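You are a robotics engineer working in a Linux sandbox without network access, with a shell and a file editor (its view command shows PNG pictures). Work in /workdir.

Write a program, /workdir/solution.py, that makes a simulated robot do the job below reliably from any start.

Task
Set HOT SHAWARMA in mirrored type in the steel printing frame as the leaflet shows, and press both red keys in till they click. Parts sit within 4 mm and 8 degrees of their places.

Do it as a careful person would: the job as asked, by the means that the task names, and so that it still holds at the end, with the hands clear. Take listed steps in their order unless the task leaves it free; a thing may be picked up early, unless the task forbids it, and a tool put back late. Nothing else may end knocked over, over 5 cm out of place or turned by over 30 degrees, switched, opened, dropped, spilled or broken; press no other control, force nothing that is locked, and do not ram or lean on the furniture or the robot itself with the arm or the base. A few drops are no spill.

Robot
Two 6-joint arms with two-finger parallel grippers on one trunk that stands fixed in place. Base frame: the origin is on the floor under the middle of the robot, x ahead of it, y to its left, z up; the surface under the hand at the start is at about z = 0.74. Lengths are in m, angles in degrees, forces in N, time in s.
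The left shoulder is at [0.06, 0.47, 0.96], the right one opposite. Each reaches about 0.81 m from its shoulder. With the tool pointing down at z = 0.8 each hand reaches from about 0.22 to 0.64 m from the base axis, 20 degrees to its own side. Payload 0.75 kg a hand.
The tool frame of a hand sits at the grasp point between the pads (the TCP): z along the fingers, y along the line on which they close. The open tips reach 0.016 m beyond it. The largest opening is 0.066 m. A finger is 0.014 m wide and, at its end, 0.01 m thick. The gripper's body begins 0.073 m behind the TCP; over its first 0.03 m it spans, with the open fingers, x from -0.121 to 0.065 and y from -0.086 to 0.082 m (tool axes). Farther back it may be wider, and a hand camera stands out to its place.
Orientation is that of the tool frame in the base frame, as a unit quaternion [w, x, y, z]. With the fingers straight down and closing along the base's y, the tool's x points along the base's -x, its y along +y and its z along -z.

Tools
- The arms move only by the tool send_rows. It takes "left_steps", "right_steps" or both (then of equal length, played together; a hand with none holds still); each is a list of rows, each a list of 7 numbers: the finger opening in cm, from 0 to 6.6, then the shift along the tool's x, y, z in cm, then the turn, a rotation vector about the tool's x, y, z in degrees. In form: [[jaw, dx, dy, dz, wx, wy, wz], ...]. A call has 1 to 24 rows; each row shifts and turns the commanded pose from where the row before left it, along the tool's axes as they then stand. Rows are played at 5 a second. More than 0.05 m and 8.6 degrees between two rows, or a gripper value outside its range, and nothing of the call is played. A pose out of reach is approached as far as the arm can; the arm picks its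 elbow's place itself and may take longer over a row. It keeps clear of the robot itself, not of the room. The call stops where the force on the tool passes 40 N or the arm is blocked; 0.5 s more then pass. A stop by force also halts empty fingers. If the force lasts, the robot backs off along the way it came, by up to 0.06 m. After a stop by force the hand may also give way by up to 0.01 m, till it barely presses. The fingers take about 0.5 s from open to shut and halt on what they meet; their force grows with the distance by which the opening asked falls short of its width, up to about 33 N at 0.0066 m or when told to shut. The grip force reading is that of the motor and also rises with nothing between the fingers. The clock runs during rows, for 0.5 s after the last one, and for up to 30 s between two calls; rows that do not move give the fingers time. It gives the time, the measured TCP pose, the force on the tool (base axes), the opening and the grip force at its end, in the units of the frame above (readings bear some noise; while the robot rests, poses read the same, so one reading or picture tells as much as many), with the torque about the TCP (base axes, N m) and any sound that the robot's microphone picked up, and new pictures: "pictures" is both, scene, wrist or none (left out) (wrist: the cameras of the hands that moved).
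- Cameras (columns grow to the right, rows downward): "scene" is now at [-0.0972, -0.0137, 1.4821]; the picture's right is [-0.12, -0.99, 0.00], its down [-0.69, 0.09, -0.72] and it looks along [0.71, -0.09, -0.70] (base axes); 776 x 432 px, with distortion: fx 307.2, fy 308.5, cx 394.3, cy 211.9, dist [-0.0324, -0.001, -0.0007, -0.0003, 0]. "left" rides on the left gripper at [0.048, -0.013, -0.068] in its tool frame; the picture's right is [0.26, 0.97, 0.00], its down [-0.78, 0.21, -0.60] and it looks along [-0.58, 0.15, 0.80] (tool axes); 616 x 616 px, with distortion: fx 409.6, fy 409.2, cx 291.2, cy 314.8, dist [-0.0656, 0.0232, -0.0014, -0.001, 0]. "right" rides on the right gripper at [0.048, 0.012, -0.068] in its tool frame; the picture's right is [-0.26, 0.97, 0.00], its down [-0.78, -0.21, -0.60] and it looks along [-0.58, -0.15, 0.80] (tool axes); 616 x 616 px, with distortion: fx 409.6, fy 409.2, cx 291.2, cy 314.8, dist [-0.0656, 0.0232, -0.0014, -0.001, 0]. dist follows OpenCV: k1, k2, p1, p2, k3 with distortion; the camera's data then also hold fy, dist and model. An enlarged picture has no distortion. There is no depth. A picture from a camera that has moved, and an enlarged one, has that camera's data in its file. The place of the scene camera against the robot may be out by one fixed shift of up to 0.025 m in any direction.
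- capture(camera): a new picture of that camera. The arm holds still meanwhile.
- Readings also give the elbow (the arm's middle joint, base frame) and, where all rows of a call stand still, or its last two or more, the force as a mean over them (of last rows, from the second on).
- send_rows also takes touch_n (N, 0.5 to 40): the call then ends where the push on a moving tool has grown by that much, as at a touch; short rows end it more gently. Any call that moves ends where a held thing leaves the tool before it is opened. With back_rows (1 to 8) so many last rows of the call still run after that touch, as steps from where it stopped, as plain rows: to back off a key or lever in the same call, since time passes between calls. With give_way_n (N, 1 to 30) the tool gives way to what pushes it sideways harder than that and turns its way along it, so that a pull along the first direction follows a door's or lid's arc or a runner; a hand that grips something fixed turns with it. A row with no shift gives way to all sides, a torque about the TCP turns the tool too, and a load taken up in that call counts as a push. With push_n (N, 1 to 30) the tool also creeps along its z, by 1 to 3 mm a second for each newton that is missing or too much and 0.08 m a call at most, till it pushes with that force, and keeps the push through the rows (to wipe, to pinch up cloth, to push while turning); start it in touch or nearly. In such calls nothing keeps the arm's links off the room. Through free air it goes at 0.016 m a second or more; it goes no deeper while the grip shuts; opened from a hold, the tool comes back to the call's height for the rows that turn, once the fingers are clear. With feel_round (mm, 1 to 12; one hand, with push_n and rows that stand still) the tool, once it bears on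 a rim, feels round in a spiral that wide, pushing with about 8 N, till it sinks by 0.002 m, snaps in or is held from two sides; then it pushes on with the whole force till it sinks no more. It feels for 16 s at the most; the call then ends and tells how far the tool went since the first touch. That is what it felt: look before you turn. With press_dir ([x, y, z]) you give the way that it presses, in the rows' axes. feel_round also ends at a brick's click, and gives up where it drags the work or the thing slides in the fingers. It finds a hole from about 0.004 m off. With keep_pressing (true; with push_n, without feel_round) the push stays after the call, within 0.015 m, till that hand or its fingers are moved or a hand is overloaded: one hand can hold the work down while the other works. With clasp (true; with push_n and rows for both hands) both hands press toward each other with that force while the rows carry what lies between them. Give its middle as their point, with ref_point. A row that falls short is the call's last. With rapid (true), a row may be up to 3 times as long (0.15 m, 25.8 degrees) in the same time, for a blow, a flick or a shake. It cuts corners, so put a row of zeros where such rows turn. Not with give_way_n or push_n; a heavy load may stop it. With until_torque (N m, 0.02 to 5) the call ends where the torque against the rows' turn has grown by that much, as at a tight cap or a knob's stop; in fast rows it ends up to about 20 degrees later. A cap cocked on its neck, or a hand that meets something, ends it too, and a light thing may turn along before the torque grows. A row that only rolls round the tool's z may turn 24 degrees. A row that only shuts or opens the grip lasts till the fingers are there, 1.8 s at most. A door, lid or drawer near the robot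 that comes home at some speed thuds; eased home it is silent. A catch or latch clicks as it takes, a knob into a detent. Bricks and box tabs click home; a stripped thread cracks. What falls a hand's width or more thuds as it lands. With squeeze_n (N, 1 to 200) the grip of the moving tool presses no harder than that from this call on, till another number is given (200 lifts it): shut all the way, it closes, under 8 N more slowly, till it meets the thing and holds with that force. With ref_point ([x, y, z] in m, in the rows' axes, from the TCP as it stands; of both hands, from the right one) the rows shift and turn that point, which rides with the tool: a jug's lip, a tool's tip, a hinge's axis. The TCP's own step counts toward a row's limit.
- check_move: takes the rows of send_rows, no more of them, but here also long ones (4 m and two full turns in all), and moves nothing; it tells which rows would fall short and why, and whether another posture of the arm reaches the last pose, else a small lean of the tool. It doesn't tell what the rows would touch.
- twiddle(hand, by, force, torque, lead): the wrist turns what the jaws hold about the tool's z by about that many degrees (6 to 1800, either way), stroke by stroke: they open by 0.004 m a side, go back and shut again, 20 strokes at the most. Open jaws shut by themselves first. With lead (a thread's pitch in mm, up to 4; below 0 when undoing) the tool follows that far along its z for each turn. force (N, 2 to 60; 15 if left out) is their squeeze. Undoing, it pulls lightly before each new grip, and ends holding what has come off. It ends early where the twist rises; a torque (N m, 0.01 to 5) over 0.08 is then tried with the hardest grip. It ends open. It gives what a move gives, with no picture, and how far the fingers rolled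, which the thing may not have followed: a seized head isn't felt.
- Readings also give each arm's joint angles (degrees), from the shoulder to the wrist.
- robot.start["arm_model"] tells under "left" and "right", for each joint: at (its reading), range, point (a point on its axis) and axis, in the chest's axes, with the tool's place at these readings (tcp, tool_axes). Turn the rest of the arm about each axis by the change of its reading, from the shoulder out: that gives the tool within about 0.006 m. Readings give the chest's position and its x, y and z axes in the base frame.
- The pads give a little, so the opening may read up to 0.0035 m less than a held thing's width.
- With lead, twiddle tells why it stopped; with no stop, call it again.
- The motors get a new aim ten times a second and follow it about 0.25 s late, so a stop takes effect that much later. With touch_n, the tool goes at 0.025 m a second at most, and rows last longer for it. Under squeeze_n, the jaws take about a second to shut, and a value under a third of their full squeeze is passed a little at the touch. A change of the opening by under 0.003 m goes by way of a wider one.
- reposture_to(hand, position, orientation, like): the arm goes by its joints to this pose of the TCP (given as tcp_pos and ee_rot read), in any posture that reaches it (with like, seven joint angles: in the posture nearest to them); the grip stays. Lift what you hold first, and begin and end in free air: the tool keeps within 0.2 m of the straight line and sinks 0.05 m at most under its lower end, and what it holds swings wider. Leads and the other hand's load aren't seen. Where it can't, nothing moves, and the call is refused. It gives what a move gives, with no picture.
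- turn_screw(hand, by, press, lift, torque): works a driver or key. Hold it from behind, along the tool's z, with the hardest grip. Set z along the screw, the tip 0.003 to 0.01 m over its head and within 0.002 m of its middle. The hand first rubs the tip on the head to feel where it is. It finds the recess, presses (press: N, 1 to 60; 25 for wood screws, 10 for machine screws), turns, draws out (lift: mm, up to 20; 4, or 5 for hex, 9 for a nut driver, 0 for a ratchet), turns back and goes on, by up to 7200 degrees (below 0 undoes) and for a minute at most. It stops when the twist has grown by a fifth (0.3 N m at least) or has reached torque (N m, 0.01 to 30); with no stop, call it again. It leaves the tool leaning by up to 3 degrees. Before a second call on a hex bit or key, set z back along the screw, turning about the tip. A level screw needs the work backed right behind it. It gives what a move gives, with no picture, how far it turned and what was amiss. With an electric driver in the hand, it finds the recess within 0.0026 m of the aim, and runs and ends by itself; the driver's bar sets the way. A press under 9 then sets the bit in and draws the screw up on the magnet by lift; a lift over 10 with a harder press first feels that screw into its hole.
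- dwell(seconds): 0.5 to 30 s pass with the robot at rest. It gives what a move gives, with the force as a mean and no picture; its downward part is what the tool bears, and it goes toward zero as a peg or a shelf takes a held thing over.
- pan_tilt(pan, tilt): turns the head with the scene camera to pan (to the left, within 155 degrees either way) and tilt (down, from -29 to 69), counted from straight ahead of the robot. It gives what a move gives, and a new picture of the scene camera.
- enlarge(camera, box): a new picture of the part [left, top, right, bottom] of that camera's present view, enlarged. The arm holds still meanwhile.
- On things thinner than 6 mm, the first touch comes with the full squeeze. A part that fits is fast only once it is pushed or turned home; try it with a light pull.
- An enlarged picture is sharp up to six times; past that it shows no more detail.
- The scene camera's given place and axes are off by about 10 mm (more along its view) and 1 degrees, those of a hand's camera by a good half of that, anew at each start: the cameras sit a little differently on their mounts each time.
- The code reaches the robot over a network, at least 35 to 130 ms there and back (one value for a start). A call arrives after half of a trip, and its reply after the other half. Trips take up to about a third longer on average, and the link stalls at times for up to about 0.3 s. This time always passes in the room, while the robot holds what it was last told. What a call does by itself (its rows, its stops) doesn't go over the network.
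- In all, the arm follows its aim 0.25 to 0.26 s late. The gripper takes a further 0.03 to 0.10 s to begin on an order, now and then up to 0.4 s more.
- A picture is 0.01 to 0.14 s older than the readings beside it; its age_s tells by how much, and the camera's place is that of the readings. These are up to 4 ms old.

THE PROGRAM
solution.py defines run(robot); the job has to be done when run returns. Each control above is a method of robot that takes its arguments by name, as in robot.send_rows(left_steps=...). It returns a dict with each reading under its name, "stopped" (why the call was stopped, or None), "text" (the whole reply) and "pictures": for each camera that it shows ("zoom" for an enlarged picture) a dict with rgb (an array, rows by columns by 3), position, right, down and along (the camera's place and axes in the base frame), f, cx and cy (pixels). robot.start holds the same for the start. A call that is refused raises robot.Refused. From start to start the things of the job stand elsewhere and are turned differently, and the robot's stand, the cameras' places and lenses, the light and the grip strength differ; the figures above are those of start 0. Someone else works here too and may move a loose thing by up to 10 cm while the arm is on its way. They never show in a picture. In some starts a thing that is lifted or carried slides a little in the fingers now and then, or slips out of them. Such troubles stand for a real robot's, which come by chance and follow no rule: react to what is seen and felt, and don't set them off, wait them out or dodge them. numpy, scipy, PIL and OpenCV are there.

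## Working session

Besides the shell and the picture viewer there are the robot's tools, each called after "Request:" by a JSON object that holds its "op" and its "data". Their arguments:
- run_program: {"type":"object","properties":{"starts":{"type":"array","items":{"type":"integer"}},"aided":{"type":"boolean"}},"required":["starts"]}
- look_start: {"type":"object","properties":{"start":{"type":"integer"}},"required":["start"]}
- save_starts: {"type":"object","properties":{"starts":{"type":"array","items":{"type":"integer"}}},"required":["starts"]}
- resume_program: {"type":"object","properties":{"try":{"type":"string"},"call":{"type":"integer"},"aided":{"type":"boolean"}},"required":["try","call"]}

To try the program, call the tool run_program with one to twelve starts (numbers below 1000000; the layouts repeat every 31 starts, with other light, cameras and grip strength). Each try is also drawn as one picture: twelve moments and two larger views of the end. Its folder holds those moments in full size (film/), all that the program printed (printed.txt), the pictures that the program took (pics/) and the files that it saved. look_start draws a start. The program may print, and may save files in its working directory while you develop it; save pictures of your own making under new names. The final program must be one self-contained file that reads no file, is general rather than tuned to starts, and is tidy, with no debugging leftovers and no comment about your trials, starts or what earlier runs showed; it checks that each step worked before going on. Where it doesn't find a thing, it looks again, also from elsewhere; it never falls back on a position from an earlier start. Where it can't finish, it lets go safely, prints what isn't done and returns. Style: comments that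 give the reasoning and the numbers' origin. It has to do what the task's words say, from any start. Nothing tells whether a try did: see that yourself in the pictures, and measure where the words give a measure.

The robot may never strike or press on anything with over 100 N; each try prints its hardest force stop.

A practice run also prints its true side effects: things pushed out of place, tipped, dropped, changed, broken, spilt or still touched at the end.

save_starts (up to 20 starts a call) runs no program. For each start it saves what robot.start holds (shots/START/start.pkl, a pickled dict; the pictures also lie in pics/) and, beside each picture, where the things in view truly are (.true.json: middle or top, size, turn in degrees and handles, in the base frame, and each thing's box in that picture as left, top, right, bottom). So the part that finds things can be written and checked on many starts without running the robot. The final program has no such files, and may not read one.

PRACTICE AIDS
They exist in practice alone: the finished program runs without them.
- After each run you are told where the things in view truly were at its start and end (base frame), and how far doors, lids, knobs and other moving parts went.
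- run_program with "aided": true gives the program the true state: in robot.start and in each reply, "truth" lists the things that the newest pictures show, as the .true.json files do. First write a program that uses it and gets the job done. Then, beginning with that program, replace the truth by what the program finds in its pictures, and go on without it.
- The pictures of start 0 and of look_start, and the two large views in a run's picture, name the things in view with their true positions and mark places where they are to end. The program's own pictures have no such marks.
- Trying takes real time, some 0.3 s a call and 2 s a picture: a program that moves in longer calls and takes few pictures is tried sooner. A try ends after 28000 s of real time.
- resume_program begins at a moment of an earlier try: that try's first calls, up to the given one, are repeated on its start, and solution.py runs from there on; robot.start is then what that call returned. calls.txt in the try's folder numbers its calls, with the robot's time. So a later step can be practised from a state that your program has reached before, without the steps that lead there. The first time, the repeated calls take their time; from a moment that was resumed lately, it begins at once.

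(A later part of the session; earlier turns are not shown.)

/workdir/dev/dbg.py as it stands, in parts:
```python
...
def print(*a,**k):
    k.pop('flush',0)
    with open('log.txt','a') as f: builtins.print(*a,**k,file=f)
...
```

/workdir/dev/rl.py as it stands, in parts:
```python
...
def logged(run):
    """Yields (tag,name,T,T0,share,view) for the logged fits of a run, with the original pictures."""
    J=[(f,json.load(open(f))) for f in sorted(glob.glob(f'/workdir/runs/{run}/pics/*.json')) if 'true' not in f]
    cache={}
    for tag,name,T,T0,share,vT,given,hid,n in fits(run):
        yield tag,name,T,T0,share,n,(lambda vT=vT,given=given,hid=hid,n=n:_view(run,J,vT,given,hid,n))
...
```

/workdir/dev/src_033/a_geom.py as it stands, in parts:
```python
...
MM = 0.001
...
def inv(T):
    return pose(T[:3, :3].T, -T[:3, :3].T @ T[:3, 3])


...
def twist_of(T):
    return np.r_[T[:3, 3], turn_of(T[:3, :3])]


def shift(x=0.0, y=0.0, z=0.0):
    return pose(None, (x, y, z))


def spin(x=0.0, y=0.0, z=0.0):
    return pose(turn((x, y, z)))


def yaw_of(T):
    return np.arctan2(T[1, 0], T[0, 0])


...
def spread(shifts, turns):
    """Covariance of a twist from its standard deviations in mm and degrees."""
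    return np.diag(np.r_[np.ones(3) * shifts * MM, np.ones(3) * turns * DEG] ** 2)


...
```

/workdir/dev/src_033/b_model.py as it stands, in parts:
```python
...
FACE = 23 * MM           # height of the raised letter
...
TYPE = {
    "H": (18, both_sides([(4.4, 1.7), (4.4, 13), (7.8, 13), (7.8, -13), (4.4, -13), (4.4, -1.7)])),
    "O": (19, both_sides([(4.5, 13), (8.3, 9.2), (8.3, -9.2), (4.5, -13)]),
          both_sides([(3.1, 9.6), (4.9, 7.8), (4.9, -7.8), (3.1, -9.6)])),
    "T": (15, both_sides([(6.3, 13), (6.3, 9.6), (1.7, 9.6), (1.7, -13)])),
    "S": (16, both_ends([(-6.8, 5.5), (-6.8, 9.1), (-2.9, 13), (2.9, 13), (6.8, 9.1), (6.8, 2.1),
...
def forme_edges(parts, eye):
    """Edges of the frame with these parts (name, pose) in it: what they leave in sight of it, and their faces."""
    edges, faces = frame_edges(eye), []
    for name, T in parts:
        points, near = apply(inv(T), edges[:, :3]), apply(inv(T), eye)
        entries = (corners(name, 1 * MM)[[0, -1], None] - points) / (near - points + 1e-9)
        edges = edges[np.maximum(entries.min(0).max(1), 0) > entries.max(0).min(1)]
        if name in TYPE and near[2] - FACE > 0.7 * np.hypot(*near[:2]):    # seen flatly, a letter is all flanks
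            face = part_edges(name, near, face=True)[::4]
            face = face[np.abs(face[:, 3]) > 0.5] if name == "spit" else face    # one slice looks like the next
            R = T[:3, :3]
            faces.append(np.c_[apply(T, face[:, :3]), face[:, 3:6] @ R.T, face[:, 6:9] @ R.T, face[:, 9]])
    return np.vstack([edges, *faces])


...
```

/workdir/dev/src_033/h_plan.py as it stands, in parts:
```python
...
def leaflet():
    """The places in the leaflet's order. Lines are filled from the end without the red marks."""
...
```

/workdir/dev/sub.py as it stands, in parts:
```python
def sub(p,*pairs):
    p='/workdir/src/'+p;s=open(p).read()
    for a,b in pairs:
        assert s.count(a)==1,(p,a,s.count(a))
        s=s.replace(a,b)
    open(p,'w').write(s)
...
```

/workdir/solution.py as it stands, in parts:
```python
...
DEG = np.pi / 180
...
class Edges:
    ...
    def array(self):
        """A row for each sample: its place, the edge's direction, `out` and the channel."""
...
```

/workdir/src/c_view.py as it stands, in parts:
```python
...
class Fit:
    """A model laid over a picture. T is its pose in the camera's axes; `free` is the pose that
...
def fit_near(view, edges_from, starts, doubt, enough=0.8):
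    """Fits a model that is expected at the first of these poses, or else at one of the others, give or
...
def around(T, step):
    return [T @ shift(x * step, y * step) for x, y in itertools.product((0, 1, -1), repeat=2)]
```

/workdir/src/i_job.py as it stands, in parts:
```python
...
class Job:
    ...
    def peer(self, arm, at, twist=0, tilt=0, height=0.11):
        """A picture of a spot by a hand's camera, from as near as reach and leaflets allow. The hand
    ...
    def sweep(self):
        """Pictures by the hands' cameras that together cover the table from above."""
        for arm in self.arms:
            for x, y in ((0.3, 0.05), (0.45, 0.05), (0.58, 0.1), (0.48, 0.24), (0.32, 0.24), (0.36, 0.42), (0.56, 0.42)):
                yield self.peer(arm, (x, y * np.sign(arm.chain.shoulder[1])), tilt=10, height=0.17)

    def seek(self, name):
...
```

```bash
cd /workdir && export PYTHONPATH=dev:$PYTHONPATH && python3 - <<'E'
from sub import sub
sub('b_model.py',('''    """Edges of the frame with these parts (name, pose) in it: what they leave in sight of it, and their faces."""
''','''    """Edges of the frame with these parts (name, pose) in it: what they leave in sight of it, and, for a hand's
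    camera, which may see neither end, their faces. From afar the frame alone counts, as the parts may have shifted."""
'''),
('''        if name in TYPE and near[2] - FACE > 0.7 * np.hypot(*near[:2]):    # seen flatly, a letter is all flanks
''','''        if name in TYPE and 0.4 > near[2] - FACE > 0.7 * np.hypot(*near[:2]):    # seen flatly, a letter is all flanks
'''))
E
cat > dev/fr1.py <<'E'
from rl import *
import sys
for run in sys.argv[1:]:
    places=leaflet();F=None;done={};L=list(logged(run))
    for k,(tag,name,T,T0,share,n,get) in enumerate(L):
        if tag=='frame':
            F=T
            parts=[(places[i].name,P) for i,P in done.items()]
            v=get()
            if 'zoom' in v.file:
                edges=functools.partial(forme_edges,parts);out=[]
                for starts,en in ((around(T0,4*MM),.55),(around(T0,4*MM)+[T0@shift(x*MM) for x in (8,-8,12,-12)],.55),(around(T0,4*MM)+[T0@shift(x*MM) for x in (8,-8,12,-12)],.9)):
                    A=fit_near(v,edges,starts,spread([2.5,2.5,0],[0,0,1]),en)[0]
                    A,fit=fit_near(v,edges,[A],spread([1,1,0],[0,0,.3]))
                    out.append('%.2f/%d %s'%(fit.share,fit.count,(twist_of(inv(T0)@A)/U)[:2].round(1)))
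                W=A@shift(4*MM);fw=Fit(v,edges,inv(v.T)@W,spread([0.01,1,1],.3),3)
                print(run,n,len(parts),'%.2f'%share,(twist_of(inv(T0)@T)/U)[:2].round(1),'|',*out,'wrong %.2f'%fw.share)
        if tag=='placed':
            N=inv(F)@T0
            i=min(range(len(places)),key=lambda i:np.linalg.norm(places[i].T[:3,3]-N[:3,3]))
            if i not in done: done[i]=shift(*places[i].T[:3,3])@spin(z=np.round(yaw_of(N)/np.pi)*np.pi)@shift(twist_of(inv(T0)@T)[0])
E
python3 dev/fr1.py 038_start110 038_start49 038_start79 038_start80 032_start98 032_start99 032_start100 032_start101 032_start102 032_start103
```

```text
038_start110 1 0 0.59 [-2.2 -3.8] | 0.59/308 [-2.2 -3.8] 0.59/308 [-2.2 -3.8] 0.59/308 [-2.2 -3.8] wrong 0.49
038_start110 2 0 0.54 [ 0.6 -1. ] | 0.54/308 [ 0.6 -1. ] 0.54/308 [ 0.6 -1. ] 0.54/308 [ 0.6 -1. ] wrong 0.38
038_start110 3 0 0.69 [ 0.9 -3.6] | 0.69/308 [ 0.9 -3.6] 0.69/308 [ 0.9 -3.6] 0.69/308 [ 0.9 -3.6] wrong 0.40
038_start110 50 14 0.40 [-3.3  0.4] | 0.76/242 [-4.5  0.4] 0.76/242 [-4.5  0.4] 0.76/242 [-4.5  0.4] wrong 0.33
038_start110 53 14 0.60 [ 4.8 -0.5] | 0.77/242 [0.4 0. ] 0.77/242 [0.4 0. ] 0.77/242 [0.4 0. ] wrong 0.33
038_start110 56 14 0.64 [ 3.5 -0.9] | 0.74/242 [-1.1 -0.6] 0.74/242 [-1.1 -0.6] 0.74/242 [-1.1 -0.6] wrong 0.33
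038_start110 59 14 0.63 [ 5.5 -4.3] | 0.68/242 [ 0.9 -3.6] 0.68/242 [ 0.9 -3.6] 0.68/242 [ 0.9 -3.6] wrong 0.32
038_start110 60 14 0.64 [ 0.  -0.1] | 0.74/242 [-4.7  0.3] 0.74/242 [-4.7  0.3] 0.74/242 [-4.7  0.3] wrong 0.32
038_start110 62 14 0.64 [ 6.2 -3.6] | 0.67/242 [ 1.2 -3.4] 0.67/242 [ 1.2 -3.4] 0.67/242 [ 1.2 -3.4] wrong 0.29
038_start110 63 14 0.64 [-0.1 -0.3] | 0.73/242 [-5.   0.1] 0.73/242 [-5.   0.1] 0.73/242 [-5.   0.1] wrong 0.32
038_start110 65 14 0.58 [ 0.2 -0.2] | 0.75/242 [-4.8  0.2] 0.75/242 [-4.8  0.2] 0.75/242 [-4.8  0.2] wrong 0.33
038_start49 1 0 0.53 [ 0.2 -3.4] | 0.53/308 [ 0.2 -3.4] 0.53/308 [ 0.2 -3.4] 0.53/308 [ 0.2 -3.4] wrong 0.38
038_start49 2 0 0.70 [-1.5 -1.9] | 0.70/308 [-1.5 -1.9] 0.70/308 [-1.5 -1.9] 0.70/308 [-1.5 -1.9] wrong 0.39
038_start49 3 0 0.69 [-0.1 -0.2] | 0.69/308 [-0.1 -0.2] 0.69/308 [-0.1 -0.2] 0.69/308 [-0.1 -0.2] wrong 0.39
038_start49 51 14 0.55 [-0.2 -0.7] | 0.74/242 [-0.2  0.5] 0.74/242 [-0.2  0.5] 0.74/242 [-0.2  0.5] wrong 0.34
038_start49 54 14 0.78 [-0.5 -0.1] | 0.77/242 [-0.5  0.4] 0.77/242 [-0.5  0.4] 0.77/242 [-0.5  0.4] wrong 0.33
038_start49 57 14 0.80 [-0.7 -1.7] | 0.71/242 [-0.7 -0.4] 0.71/242 [-0.7 -0.4] 0.71/242 [-0.7 -0.4] wrong 0.32
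038_start49 60 14 0.80 [ 0.  -1.9] | 0.72/242 [-0.  -0.5] 0.72/242 [-0.  -0.5] 0.72/242 [-0.  -0.5] wrong 0.32
038_start79 1 0 0.70 [ 0.4 -2. ] | 0.70/308 [ 0.4 -2. ] 0.70/308 [ 0.4 -2. ] 0.69/308 [ 0.4 -1.9] wrong 0.39
038_start79 2 0 0.69 [-0.2 -2. ] | 0.69/308 [-0.2 -2. ] 0.69/308 [-0.2 -2. ] 0.69/308 [-0.2 -2. ] wrong 0.39
038_start79 3 0 0.68 [ 1.2 -2.3] | 0.68/308 [ 1.2 -2.3] 0.68/308 [ 1.2 -2.3] 0.68/308 [ 1.2 -2.3] wrong 0.40
038_start79 52 14 0.57 [-3.2  0.4] | 0.72/242 [-3.4  1. ] 0.72/242 [-3.4  1. ] 0.72/242 [-3.4  1. ] wrong 0.31
038_start79 55 14 0.76 [ 1.1 -0.2] | 0.71/242 [0.7 0.6] 0.71/242 [0.7 0.6] 0.71/242 [0.7 0.6] wrong 0.31
038_start79 58 14 0.65 [-1.7 -0.6] | 0.71/242 [-2.1  0.2] 0.71/242 [-2.1  0.2] 0.71/242 [-2.1  0.2] wrong 0.30
038_start79 61 14 0.67 [ 0.8 -0.4] | 0.71/242 [0.3 0.3] 0.71/242 [0.3 0.3] 0.71/242 [0.3 0.3] wrong 0.32
038_start80 1 0 0.64 [ 0.5 -2.8] | 0.64/308 [ 0.5 -2.8] 0.64/308 [ 0.5 -2.8] 0.64/308 [ 0.5 -2.8] wrong 0.41
038_start80 2 0 0.70 [-0.6 -2.5] | 0.70/308 [-0.6 -2.5] 0.70/308 [-0.6 -2.5] 0.70/308 [-0.6 -2.5] wrong 0.39
038_start80 3 0 0.71 [ 1.  -0.7] | 0.71/308 [ 1.  -0.7] 0.71/308 [ 1.  -0.7] 0.71/308 [ 1.  -0.7] wrong 0.39
038_start80 18 4 0.65 [1.2 0.7] | 0.70/273 [1.2 0.7] 0.70/273 [1.2 0.7] 0.70/273 [1.2 0.7] wrong 0.35
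038_start80 21 4 0.73 [ 1.  -0.8] | 0.70/273 [ 0.9 -0.7] 0.70/273 [ 0.9 -0.7] 0.70/273 [ 0.9 -0.7] wrong 0.37
038_start80 22 4 0.74 [-0.  -0.1] | 0.73/273 [-0. -0.] 0.73/273 [-0. -0.] 0.73/273 [-0. -0.] wrong 0.36
038_start80 55 14 0.78 [-0.4  0.7] | 0.77/242 [-0.3  1.1] 0.77/242 [-0.3  1.1] 0.77/242 [-0.3  1.1] wrong 0.34
038_start80 58 14 0.87 [-3.3 -1.6] | 0.76/242 [-3.3 -1.2] 0.76/242 [-3.3 -1.2] 0.76/242 [-3.3 -1.2] wrong 0.33
038_start80 61 14 0.79 [-0.2 -0.8] | 0.77/242 [-0.2 -0.2] 0.77/242 [-0.2 -0.2] 0.77/242 [-0.2 -0.2] wrong 0.31
038_start80 64 14 0.84 [ 0.6 -0.9] | 0.74/242 [ 0.6 -0.1] 0.74/242 [ 0.6 -0.1] 0.74/242 [ 0.6 -0.1] wrong 0.33
032_start98 1 0 0.56 [-0.5 -1.3] | 0.56/308 [-0.5 -1.3] 0.56/308 [-0.5 -1.3] 0.56/308 [-0.5 -1.3] wrong 0.32
032_start98 2 0 0.75 [ 0.3 -3.1] | 0.75/308 [ 0.3 -3.1] 0.75/308 [ 0.3 -3.1] 0.75/308 [ 0.3 -3.1] wrong 0.44
032_start98 13 2 0.77 [ 0.3 -3.2] | 0.77/291 [ 0.3 -3.2] 0.77/291 [ 0.3 -3.2] 0.77/291 [ 0.3 -3.2] wrong 0.42
032_start98 14 2 0.79 [ 0.2 -0.4] | 0.77/291 [ 0.1 -0.3] 0.77/291 [ 0.1 -0.3] 0.77/291 [ 0.1 -0.3] wrong 0.40
032_start98 21 4 0.72 [-1.   0.7] | 0.80/280 [-1.1  0.9] 0.80/280 [-1.1  0.9] 0.80/280 [-1.1  0.9] wrong 0.38
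032_start98 53 13 0.62 [-1.3 -0.2] | 0.78/260 [-1.4  0.1] 0.78/260 [-1.4  0.1] 0.78/260 [-1.4  0.1] wrong 0.29
032_start98 57 14 0.75 [ 1.4 -1.3] | 0.77/260 [ 1.2 -1. ] 0.77/260 [ 1.2 -1. ] 0.77/260 [ 1.2 -1. ] wrong 0.37
032_start98 60 14 0.80 [0.6 0.3] | 0.80/260 [0.5 0.7] 0.80/260 [0.5 0.7] 0.80/260 [0.5 0.7] wrong 0.36
032_start98 63 14 0.77 [ 1.1 -0.2] | 0.67/260 [ 1.1 -0. ] 0.67/260 [ 1.1 -0. ] 0.67/260 [ 1.1 -0. ] wrong 0.38
032_start98 66 14 0.78 [1.9 0.6] | 0.75/260 [1.8 0.9] 0.75/260 [1.8 0.9] 0.75/260 [1.8 0.9] wrong 0.35
032_start99 1 0 0.70 [ 1.2 -2.7] | 0.70/308 [ 1.2 -2.7] 0.70/308 [ 1.2 -2.7] 0.70/308 [ 1.2 -2.7] wrong 0.39
032_start99 2 0 0.69 [ 0.5 -1.4] | 0.69/308 [ 0.5 -1.4] 0.69/308 [ 0.5 -1.4] 0.69/308 [ 0.5 -1.4] wrong 0.39
032_start99 51 14 0.56 [-2.  -0.3] | 0.73/242 [-2.  0.] 0.73/242 [-2.  0.] 0.73/242 [-2.  0.] wrong 0.30
032_start99 54 14 0.77 [ 0.6 -0.7] | 0.74/242 [ 0.5 -0.1] 0.74/242 [ 0.5 -0.1] 0.74/242 [ 0.5 -0.1] wrong 0.31
032_start99 57 14 0.74 [ 0.7 -1. ] | 0.75/242 [ 0.5 -0.2] 0.75/242 [ 0.5 -0.2] 0.75/242 [ 0.5 -0.2] wrong 0.30
032_start99 59 14 0.75 [ 0.9 -2.3] | 0.66/242 [ 0.6 -1.3] 0.66/242 [ 0.6 -1.3] 0.66/242 [ 0.6 -1.3] wrong 0.31
032_start99 60 14 0.77 [ 0.  -0.2] | 0.76/242 [-0.2  0.7] 0.76/242 [-0.2  0.7] 0.76/242 [-0.2  0.7] wrong 0.33
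032_start99 63 14 0.75 [ 1.1 -2.3] | 0.62/242 [ 0.7 -1.4] 0.62/242 [ 0.7 -1.4] 0.62/242 [ 0.7 -1.4] wrong 0.29
032_start99 64 14 0.76 [-0.  -0.3] | 0.76/242 [-0.3  0.7] 0.76/242 [-0.3  0.7] 0.76/242 [-0.3  0.7] wrong 0.31
032_start99 66 14 0.72 [ 0.4 -0.6] | 0.76/242 [0.  0.2] 0.76/242 [0.  0.2] 0.76/242 [0.  0.2] wrong 0.33
032_start100 1 0 0.58 [-1.2 -1.8] | 0.58/308 [-1.2 -1.8] 0.58/308 [-1.2 -1.8] 0.58/308 [-1.2 -1.8] wrong 0.36
032_start100 2 0 0.65 [ 0.9 -1.7] | 0.65/308 [ 0.9 -1.7] 0.65/308 [ 0.9 -1.7] 0.65/308 [ 0.9 -1.7] wrong 0.39
032_start100 20 5 0.66 [ 0.9 -1.8] | 0.68/277 [ 1.1 -2. ] 0.68/277 [ 1.1 -2. ] 0.68/277 [ 1.1 -2. ] wrong 0.32
032_start100 21 5 0.65 [ 0.1 -0.1] | 0.72/277 [ 0.3 -0.5] 0.72/277 [ 0.3 -0.5] 0.72/277 [ 0.3 -0.5] wrong 0.36
032_start100 55 14 0.71 [ 0.4 -0.9] | 0.71/259 [ 0.5 -0.9] 0.71/259 [ 0.5 -0.9] 0.71/259 [ 0.5 -0.9] wrong 0.29
032_start100 58 14 0.82 [ 0.3 -0.3] | 0.71/259 [ 0.4 -0.3] 0.71/259 [ 0.4 -0.3] 0.71/259 [ 0.4 -0.3] wrong 0.31
032_start100 61 14 0.78 [-0.  -0.7] | 0.65/259 [ 0.  -0.8] 0.65/259 [ 0.  -0.8] 0.65/259 [ 0.  -0.8] wrong 0.35
032_start100 64 14 0.80 [ 0.3 -0.3] | 0.65/259 [ 0.4 -0.3] 0.65/259 [ 0.4 -0.3] 0.65/259 [ 0.4 -0.3] wrong 0.31
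032_start101 1 0 0.52 [ 0.1 -4.3] | 0.52/308 [ 0.1 -4.3] 0.52/308 [ 0.1 -4.3] 0.52/308 [ 0.1 -4.3] wrong 0.39
032_start101 2 0 0.68 [ 0.5 -3.5] | 0.68/308 [ 0.5 -3.5] 0.68/308 [ 0.5 -3.5] 0.68/308 [ 0.5 -3.5] wrong 0.40
032_start101 20 5 0.62 [ 0.4 -3.6] | 0.69/268 [ 0.5 -3.6] 0.69/268 [ 0.5 -3.6] 0.69/268 [ 0.5 -3.6] wrong 0.35
032_start101 21 5 0.64 [ 0.1 -0.2] | 0.72/268 [ 0.1 -0.2] 0.72/268 [ 0.1 -0.2] 0.72/268 [ 0.1 -0.2] wrong 0.39
032_start101 53 12 0.69 [ 0.9 -4.2] | 0.69/242 [ 0.5 -3.5] 0.69/242 [ 0.5 -3.5] 0.69/242 [ 0.5 -3.5] wrong 0.32
032_start101 54 12 0.70 [-0.1 -0.5] | 0.73/242 [-0.3  0.5] 0.73/242 [-0.3  0.5] 0.73/242 [-0.3  0.5] wrong 0.36
032_start101 65 14 0.68 [ 1. -1.] | 0.76/242 [ 0.6 -0.1] 0.76/242 [ 0.6 -0.1] 0.76/242 [ 0.6 -0.1] wrong 0.39
032_start101 68 14 0.76 [ 0.8 -0.4] | 0.72/242 [0.5 0.7] 0.72/242 [0.5 0.7] 0.72/242 [0.5 0.7] wrong 0.36
032_start101 71 14 0.71 [ 0.3 -1.2] | 0.75/242 [-0.3 -0.3] 0.75/242 [-0.3 -0.3] 0.75/242 [-0.3 -0.3] wrong 0.38
032_start101 74 14 0.71 [ 0.2 -1.5] | 0.73/242 [-0.4 -0.6] 0.73/242 [-0.4 -0.6] 0.73/242 [-0.4 -0.6] wrong 0.39
032_start102 1 0 0.66 [ 0.5 -0.6] | 0.66/308 [ 0.5 -0.6] 0.66/308 [ 0.5 -0.6] 0.71/308 [0.4 0.1] wrong 0.38
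032_start102 2 0 0.71 [-1.3 -0.8] | 0.71/308 [-1.3 -0.8] 0.71/308 [-1.3 -0.8] 0.71/308 [-1.3 -0.8] wrong 0.39
032_start102 15 3 0.71 [-1.4 -0.7] | 0.70/286 [-1.4 -0.7] 0.70/286 [-1.4 -0.7] 0.70/286 [-1.4 -0.7] wrong 0.34
032_start102 16 3 0.71 [ 0.  -0.1] | 0.71/286 [ 0.1 -0.1] 0.71/286 [ 0.1 -0.1] 0.71/286 [ 0.1 -0.1] wrong 0.34
032_start102 52 14 0.52 [ 1.5 -0.6] | 0.73/259 [1.3 0.1] 0.73/259 [1.3 0.1] 0.73/259 [1.3 0.1] wrong 0.28
032_start102 55 14 0.74 [0.5 1. ] | 0.68/259 [0.3 1.6] 0.68/259 [0.3 1.6] 0.68/259 [0.3 1.6] wrong 0.31
032_start102 60 14 0.73 [ 0.7 -0. ] | 0.67/259 [0.5 0.4] 0.67/259 [0.5 0.4] 0.67/259 [0.5 0.4] wrong 0.32
032_start102 63 14 0.75 [0.5 0.3] | 0.62/259 [0.4 0.6] 0.62/259 [0.4 0.6] 0.62/259 [0.4 0.6] wrong 0.37
032_start103 1 0 0.60 [-2.2 -4.9] | 0.60/308 [-2.2 -4.9] 0.60/308 [-2.2 -4.9] 0.60/308 [-2.2 -4.9] wrong 0.40
032_start103 2 0 0.70 [-0.1 -3.3] | 0.70/308 [-0.1 -3.3] 0.70/308 [-0.1 -3.3] 0.70/308 [-0.1 -3.3] wrong 0.41
032_start103 15 4 0.70 [ 0.1 -0.7] | 0.71/280 [-0.4  0. ] 0.71/280 [-0.4  0. ] 0.71/280 [-0.4  0. ] wrong 0.45
032_start103 53 14 0.52 [ 3.2 -0.2] | 0.81/259 [ 3.4 -0.5] 0.81/259 [ 3.4 -0.5] 0.81/259 [ 3.4 -0.5] wrong 0.32
032_start103 56 14 0.71 [-2.4  1.2] | 0.69/259 [-2.   0.7] 0.69/259 [-2.   0.7] 0.69/259 [-2.   0.7] wrong 0.33
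032_start103 60 14 0.75 [-0.  -3.1] | 0.65/259 [ 0.3 -3.6] 0.65/259 [ 0.3 -3.6] 0.65/259 [ 0.3 -3.6] wrong 0.29
032_start103 62 14 0.74 [ 0.  -0.3] | 0.73/259 [ 0.5 -1. ] 0.73/259 [ 0.5 -1. ] 0.73/259 [ 0.5 -1. ] wrong 0.35
032_start103 65 14 0.71 [-0.5  0.5] | 0.73/259 [-0.2 -0. ] 0.73/259 [-0.2 -0. ] 0.73/259 [-0.2 -0. ] wrong 0.32
032_start103 68 14 0.75 [ 0.1 -0.6] | 0.73/259 [ 0.5 -1.1] 0.73/259 [ 0.5 -1.1] 0.73/259 [ 0.5 -1.1] wrong 0.31
```

```bash
cd /workdir && dev/mk.sh && awk 'length>120{print FILENAME": "FNR": "length}' solution.py; grep -n "log(" solution.py | grep -v np.log; cat src/g_stray.py; cat src/g_space.py
```

```text
solution.py: 1260: 122
solution.py: 1702: 121


# ----------------------------------------------------------------------------
# Parts that have fallen. They may lie any way up or lean on something, so each is
# found as the pose that best explains the colours that the known things do not.
# ----------------------------------------------------------------------------

STANCES = [spin(x=k * np.pi / 2) for k in range(4)] + [spin(y=k * np.pi / 2) for k in (-1, 1)]


@functools.cache
def ink(name):
    """The letter in cells of 0.5 mm, with its middle at cell (60, 60)."""
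    layers = [(np.array(outline) * MM, float(k == 0)) for k, outline in enumerate(TYPE[name][1:])]
    return stencil(layers, 0, 0.5 * MM, 29.9 * MM) > 0.5


def cast(name, box, poses, eye, rays):
    """For one of a part's boxes in each of these poses: how far along each ray it is met, and the colour there."""
    low, high, colour = box
    axes = np.float32(poses[:, :3, :3].transpose(2, 0, 1))
    start = (axes * np.float32(eye - poses[:, :3, 3])).sum(-1, keepdims=True)
    along = axes @ rays.T + np.float32(1e-9)
    a, b = ((np.float32(corner)[:, None, None] - start) / along for corner in (low, high))
    entries = np.minimum(a, b)
    depth = entries.max(0)
    depth[depth >= np.maximum(a, b).min(0)] = np.inf
    colours = np.full(depth.shape, colour, np.int8)
    if name in TYPE:
        face = np.nonzero((entries[2] == depth) & (along[2] < 0))
        x, y = (np.int32((start[k, face[0], 0] + along[k][face] * depth[face]) / (0.5 * MM) + 60.5) for k in (0, 1))
        colours[face] = np.where(ink(name)[y, x], GREY, WOOD)
    return depth, colours


class Clue:
    """What a picture tells of a missing part: where its colour shows on a patch of the table without
    a reason, and, along the rays to that patch, the colours that it shows and those that it should."""

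    def __init__(self, name, view, grid, things, clutter):
        points = grid.points(TABLE + 15 * MM).reshape(-1, 3)
        eye, rays, pixels = view.T[:3, 3], np.float32(points - view.T[:3, 3]), view.pixels(points)
        columns, rows = np.int32(np.clip(pixels + 0.5, 0, view.size - 1)).T
        seen = np.select([view.wood, view.red, view.yellow, view.table], [WOOD, RED, YELLOW, BARE], GREY)[rows, columns]
        valid = view.inside(pixels) & (view.hidden[rows, columns] == 0)
        valid &= -rays[:, 2] > 0.4 * np.linalg.norm(rays, axis=1)    # seen flatly, known things seem out of place
        for z in LEVELS:
            valid &= clutter.headroom(eye + rays * (z - eye[2]) / rays[:, 2:], 2.5 * MM) > 0
        depth, known = (TABLE - eye[2]) / rays[:, 2], np.full(len(rays), BARE)
        for thing in things:
            for box in boxes(thing.name):
                (near,), (colour,) = cast(thing.name, box, thing.T[None], eye, rays)
                known, depth = np.where(near < depth, colour, known), np.minimum(near, depth)
        # Wood, yellow and steel look alike in glare, though steel takes on no colour; red keeps its hue.
        own = boxes(name)[0][2]
        glare = view.glare[rows, columns] & (name != "key") & ((seen != own) | (known != GREY))
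        seen[glare], known[glare & (known != BARE)] = own, own
        self.odd = np.float32(valid & (seen == own) & (known != own)).reshape(len(grid.ys), -1)
        # To save time, one ray in seven stands for them all where there is no odd colour near.
        near, (i, j) = cv2.GaussianBlur(self.odd, (0, 0), 5 * MM / grid.cell) > 0.04, np.indices(self.odd.shape)
        weights = np.float32(np.where(near, 1, 7 * ((i + 3 * j) % 7 == 0))).ravel() * valid
        self.name, self.grid, self.eye = name, grid, eye
        self.rays, self.seen, self.known, self.depth, self.weights = (
            values[weights > 0] for values in (rays, seen, known, depth, weights))

    def spots(self):
        """The three likeliest places at the most."""
        blur, least = (0.03, 0.08) if self.name == "bar" else (0.007, 0.2)
        odd = cv2.GaussianBlur(self.odd, (0, 0), blur / self.grid.cell)
        peaks = np.argwhere((odd > least) & (odd == cv2.dilate(odd, np.ones((15, 15)))))
        peaks = sorted(peaks, key=lambda peak: -odd[tuple(peak)])
        return [np.array([self.grid.xs[j], self.grid.ys[i], TABLE]) for i, j in peaks[:3]]

    def tally(self, poses):
        """For each pose: the rays that would meet the part, those that show it, and those explained already."""
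        depth, colours = cast(self.name, boxes(self.name)[0], poses, self.eye, self.rays)
        met = depth < self.depth
        return np.float32([met, met & (colours == self.seen), met & (self.known == self.seen)]) @ self.weights


def locate(name, spot, clues, relief):
    """The pose of a part near a spot: guesses of every stance climb in random steps, and the worst drop out."""
    random, centre = np.random.default_rng(0), shift(z=SIZE[name][2] / 2)
    core = box_corners(*corners(name, -2 * MM)[[0, -1]], 3) * (1, 1, 0.9) + 2 * MM * UP

    def tally(middles):
        return sum(clue.tally(middles @ inv(centre)) for clue in clues)

    def merit(middles):
        _, explained, known = tally(middles)
        room = relief.headroom((middles @ inv(centre) @ np.c_[core, np.ones(len(core))].T)[:, :3].transpose(0, 2, 1), 0)
        # A part neither sinks into things nor floats over them.
        return explained - known - 10 * (np.maximum(-room, 0).mean(1) + np.maximum(room.min(1) - 4 * MM, 0) / 3) / MM

    guesses = [shift(*spot) @ spin(z=yaw) @ stance for stance in STANCES for yaw in np.arange(0, 360, 30) * DEG]
    guesses = np.array([shift(z=-relief.headroom(apply(T @ inv(centre), core), 0).min()) @ T for T in guesses])
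    merits = merit(guesses)
    stride = np.array([6, 1.5, 1.5, 4, 1.5, 1.5] if name == "bar" else [1, 1, 1, 2.5, 2.5, 2.5]) * np.repeat([MM, DEG], 3)
    for keep, size in ((72, 6), (72, 4), (36, 3), (24, 2), (12, 1.5), (6, 1), (3, 0.5)):
        best = np.argsort(-merits)[:keep]
        guesses, merits = guesses[best], merits[best]
        for _ in range(1000 // keep):
            steps = size * stride * random.normal(size=(keep, 6)) * (random.random((keep, 6)) < 0.5)
            tries = guesses @ np.array([from_twist(step) for step in steps])
            new = merit(tries)
            guesses[new > merits], merits = tries[new > merits], np.maximum(new, merits)
    middle = guesses[merits.argmax()]
    shown, explained, known = tally(middle[None])[:, 0]
    log("locate", name, middle[:3, 3] / MM, middle[:3, 2] * 10, shown, explained, known)
    if explained > 0.7 * shown and explained - known > 0.2 * shown > 50:
        return middle @ inv(centre)


def ribbing(view, T):
    """How clearly the top of a key shows three ribs, 8 mm apart, against the grain between them:
    over 4 if it has them, under 2 if it is plain, and None if it is out of sight."""
    top = fit_near(view, model("key"), [T], spread(1.5, 3))[0] @ shift(z=SIZE["key"][2])
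    pixels = view.pixels(apply(top, Grid((-4 * MM, -12 * MM), (4 * MM, 11.9 * MM), 0.25 * MM).points(0)))
    eye, (columns, rows) = apply(inv(top), view.T[:3, 3]), np.float32(pixels).transpose(2, 0, 1)
    if (eye[2] > 0.2 * np.linalg.norm(eye) and view.inside(pixels).all()
            and not view.hidden[np.int32(rows), np.int32(columns)].any()):
        profile = np.log(cv2.remap(np.float32(view.rgb).sum(-1), columns, rows, cv2.INTER_LINEAR).mean(1) + 12)
        thirds = (gaussian_filter1d(profile, 1) - gaussian_filter1d(profile, 4)).reshape(3, -1)
        return thirds[:, 8:24].mean(0).std() / (np.c_[thirds[1:, :5], thirds[:-1, -5:]].std() + 1e-4)


def way_up(name, T, views):
    """Colours do not tell how a key or the bar is rolled: of the one the ribs do, of the other the edges."""
    centre = shift(z=SIZE[name][2] / 2)
    if name == "key":
        return max((T, T @ centre @ spin(x=np.pi) @ inv(centre)),
                   key=lambda T: max(filter(None, (ribbing(view, T) for view in views)), default=3))
    if name == "bar":
        rolls = np.array([0, 90, 45, -45]) * DEG - np.arctan2(T[2, 1], T[2, 2])
        return max((T @ centre @ spin(x=roll) @ inv(centre) for roll in rolls),
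                   key=lambda T: sum(fit_near(view, model(name), [T], spread(1.5, 1))[1].share for view in views))
    return T


# ----------------------------------------------------------------------------
# Free space
# ----------------------------------------------------------------------------

STAND_X, STAND_TOP = 0.17, 0.838    # front edge of the plate that carries the arms, and how low a hand may go over it
LEVELS = TABLE + np.arange(3, 48, 6) * MM    # the middles of the map's layers


@functools.cache
def hand_points(opening):
    """Points on the fingers, and on the rest of the hand: the fingers' rail, the bracket
    behind it, the camera in front of it and the wrist (tool's axes)."""
    sections = [(back * MM, PAD_HALF, PAD_THICK) for back in (0, 7, 14)]
    sections += list(np.array([(24, 12, 12), (40, 19, 18), (60, 25, 32)]) * MM)    # a finger grows towards its root
    fingers = [TIP + (x, side * (opening / 2 + y), -back) for back, half, thick in sections
               for side in (-1, 1) for x in np.linspace(-half, half, 4) for y in np.linspace(0, thick, 3)]
    body = [*itertools.product(np.linspace(-0.038, 0.038, 6), np.linspace(-0.086, 0.086, 13), (-0.073, -0.11)),
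            *itertools.product(np.linspace(-0.121, -0.05, 6), np.linspace(-0.034, 0.034, 6), (-0.073, -0.13)),
            *itertools.product((0.052, 0.07), np.linspace(-0.03, 0.03, 5), (-0.055,)),
            *box_corners((-0.06, -0.06, -0.24), (0.06, 0.06, -0.16))]
    return np.array(fingers), np.array(body)


class Space:
    """How high things stand on the table. Clutter of unknown shape is taken to fill all room,
    up to 48 mm, through which no camera has yet seen bare table."""

    def __init__(self):
        self.grid = Grid(FIELD[0] - 0.15, FIELD[1] + 0.15, 2.5 * MM)
        self.solid = np.ones((len(LEVELS), len(self.grid.ys), len(self.grid.xs)), bool)
        self.tall = np.zeros(self.solid.shape[1:], bool)

    def beneath(self, points):
        hull = cv2.convexHull(np.int32(np.round(self.grid.cells(points) * 16)))
        return cv2.fillConvexPoly(np.zeros(self.tall.shape, np.uint8), hull, 1, shift=4) > 0

    def footprint(self, thing, margin):
        return self.beneath(apply(thing.T, corners(thing.name, margin)))

    def carve(self, view, things):
        """Clears the room in front of bare table, and in front of and round the known parts."""
        depth = np.where(cv2.erode(np.uint8(view.table), np.ones((3, 3))), np.inf, 0)
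        for thing in things:
            seen = apply(inv(view.T) @ thing.T, corners(thing.name, 1.5 * MM))
            if seen[:, 2].min() > 0.02:
                covered = view.cover(np.zeros_like(view.hidden), seen, 2) > 0
                far = seen[:, 2].mean() + (0.1 if thing.name in ("frame", "bar") else 0.005)
                depth[covered] = np.maximum(depth[covered], far)
            self.solid[:, self.footprint(thing, 4 * MM)] = False
        depth[view.hidden > 0] = 0
        for solid, z in zip(self.solid, LEVELS):
            seen = apply(inv(view.T), self.grid.points(z)[solid])
            pixels = view.project(seen)
            free = view.inside(pixels) & (seen[:, 2] > 0.02)
            free[free] = seen[free, 2] < depth[np.int32(pixels[free, 1] + 0.5), np.int32(pixels[free, 0] + 0.5)]
            solid[solid.copy()] = ~free

    def note_leaflets(self, view):
        """A leaflet stands up at the back: a white sheet that hides the table to its far edge."""
        paper = np.uint8(view.plan(view.white, self.grid, TABLE) > 0.5) * (self.grid.xs > 0.52)
        paper = cv2.morphologyEx(paper, cv2.MORPH_CLOSE, np.ones((7, 7)))
        paper = cv2.morphologyEx(paper, cv2.MORPH_OPEN, np.ones((25, 3)))
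        patches = cv2.connectedComponents(paper)[1]
        paper = np.isin(patches, patches[:, self.grid.xs > 0.82]) & (paper > 0)
        self.tall |= np.maximum.accumulate(paper, axis=1)


class Relief:
    """The table's height map with these things on it."""

    def __init__(self, space, things):
        self.grid, self.grown = space.grid, {}
        top = np.float32(np.cumprod(space.solid, 0).sum(0) * 6 * MM)
        self.top = cv2.morphologyEx(top, cv2.MORPH_OPEN, np.ones((3, 3))) + np.float32(TABLE)
        x, y = np.meshgrid(self.grid.xs, self.grid.ys)
        self.top[x < STAND_X] = STAND_TOP
        self.top[np.hypot(x - 0.06, np.abs(y) - 0.47) < 0.12] = 0.92    # the arms' own feet
        for thing in things:
            for low, high, _ in boxes(thing.name):
                points = apply(thing.T, box_corners(low, high))
                where = space.beneath(points)
                self.top[where] = np.maximum(self.top[where], points[:, 2].max())
        outside, inside = (cv2.distanceTransform(np.uint8(m), cv2.DIST_L2, 3) for m in (~space.tall, space.tall))
        self.leaflets = (np.minimum(outside, 100) - inside) * self.grid.cell

    def read(self, image, points):
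        cells = np.int32(np.clip(self.grid.cells(points) + 0.5, 0, np.array(image.shape[::-1]) - 1))
        return image[cells[..., 1], cells[..., 0]]

    def headroom(self, points, margin):
        """The height of each point over anything within `margin` to its sides."""
        size = 2 * round(margin / self.grid.cell) + 1
        if size not in self.grown:
            self.grown[size] = cv2.dilate(self.top, cv2.getStructuringElement(cv2.MORPH_ELLIPSE, (size, size)))
        return points[..., 2] - self.read(self.grown[size], points)

    def leeway(self, points):
        """The least distance of the points from a leaflet. It leans back by 25 to 30 degrees; 22 are counted on."""
        return self.read(self.leaflets, points - (points[..., 2:] - TABLE) * (0.4, 0, 0)).min(-1)
```

```bash
cd /workdir && export PYTHONPATH=dev:$PYTHONPATH && python3 - <<'E'
from sub import sub
sub('g_stray.py',('''    stride = np.array([6, 1.5, 1.5, 4, 1.5, 1.5] if name == "bar" else [1, 1, 1, 2.5, 2.5, 2.5]) * np.repeat([MM, DEG], 3)
''','''    stride = np.repeat([MM, DEG], 3) * ([6, 1.5, 1.5, 4, 1.5, 1.5] if name == "bar" else [1, 1, 1, 2.5, 2.5, 2.5])
'''))
sub('i_job.py',('''        for arm in self.arms:
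            for x, y in ((0.3, 0.05), (0.45, 0.05), (0.58, 0.1), (0.48, 0.24), (0.32, 0.24), (0.36, 0.42), (0.56, 0.42)):
                yield self.peer(arm, (x, y * np.sign(arm.chain.shoulder[1])), tilt=10, height=0.17)
''','''        spots = (0.3, 0.05), (0.45, 0.05), (0.58, 0.1), (0.48, 0.24), (0.32, 0.24), (0.36, 0.42), (0.56, 0.42)
        for arm, (x, y) in itertools.product(self.arms, spots):
            yield self.peer(arm, (x, y * np.sign(arm.chain.shoulder[1])), tilt=10, height=0.17)
'''))
E
dev/mk.sh && awk 'length>120{print FILENAME": "FNR": "length}' solution.py; rm -rf dev/src_039; cp -r src dev/src_039; cp solution.py dev/solution_039.py
```

```text
(no output)
```

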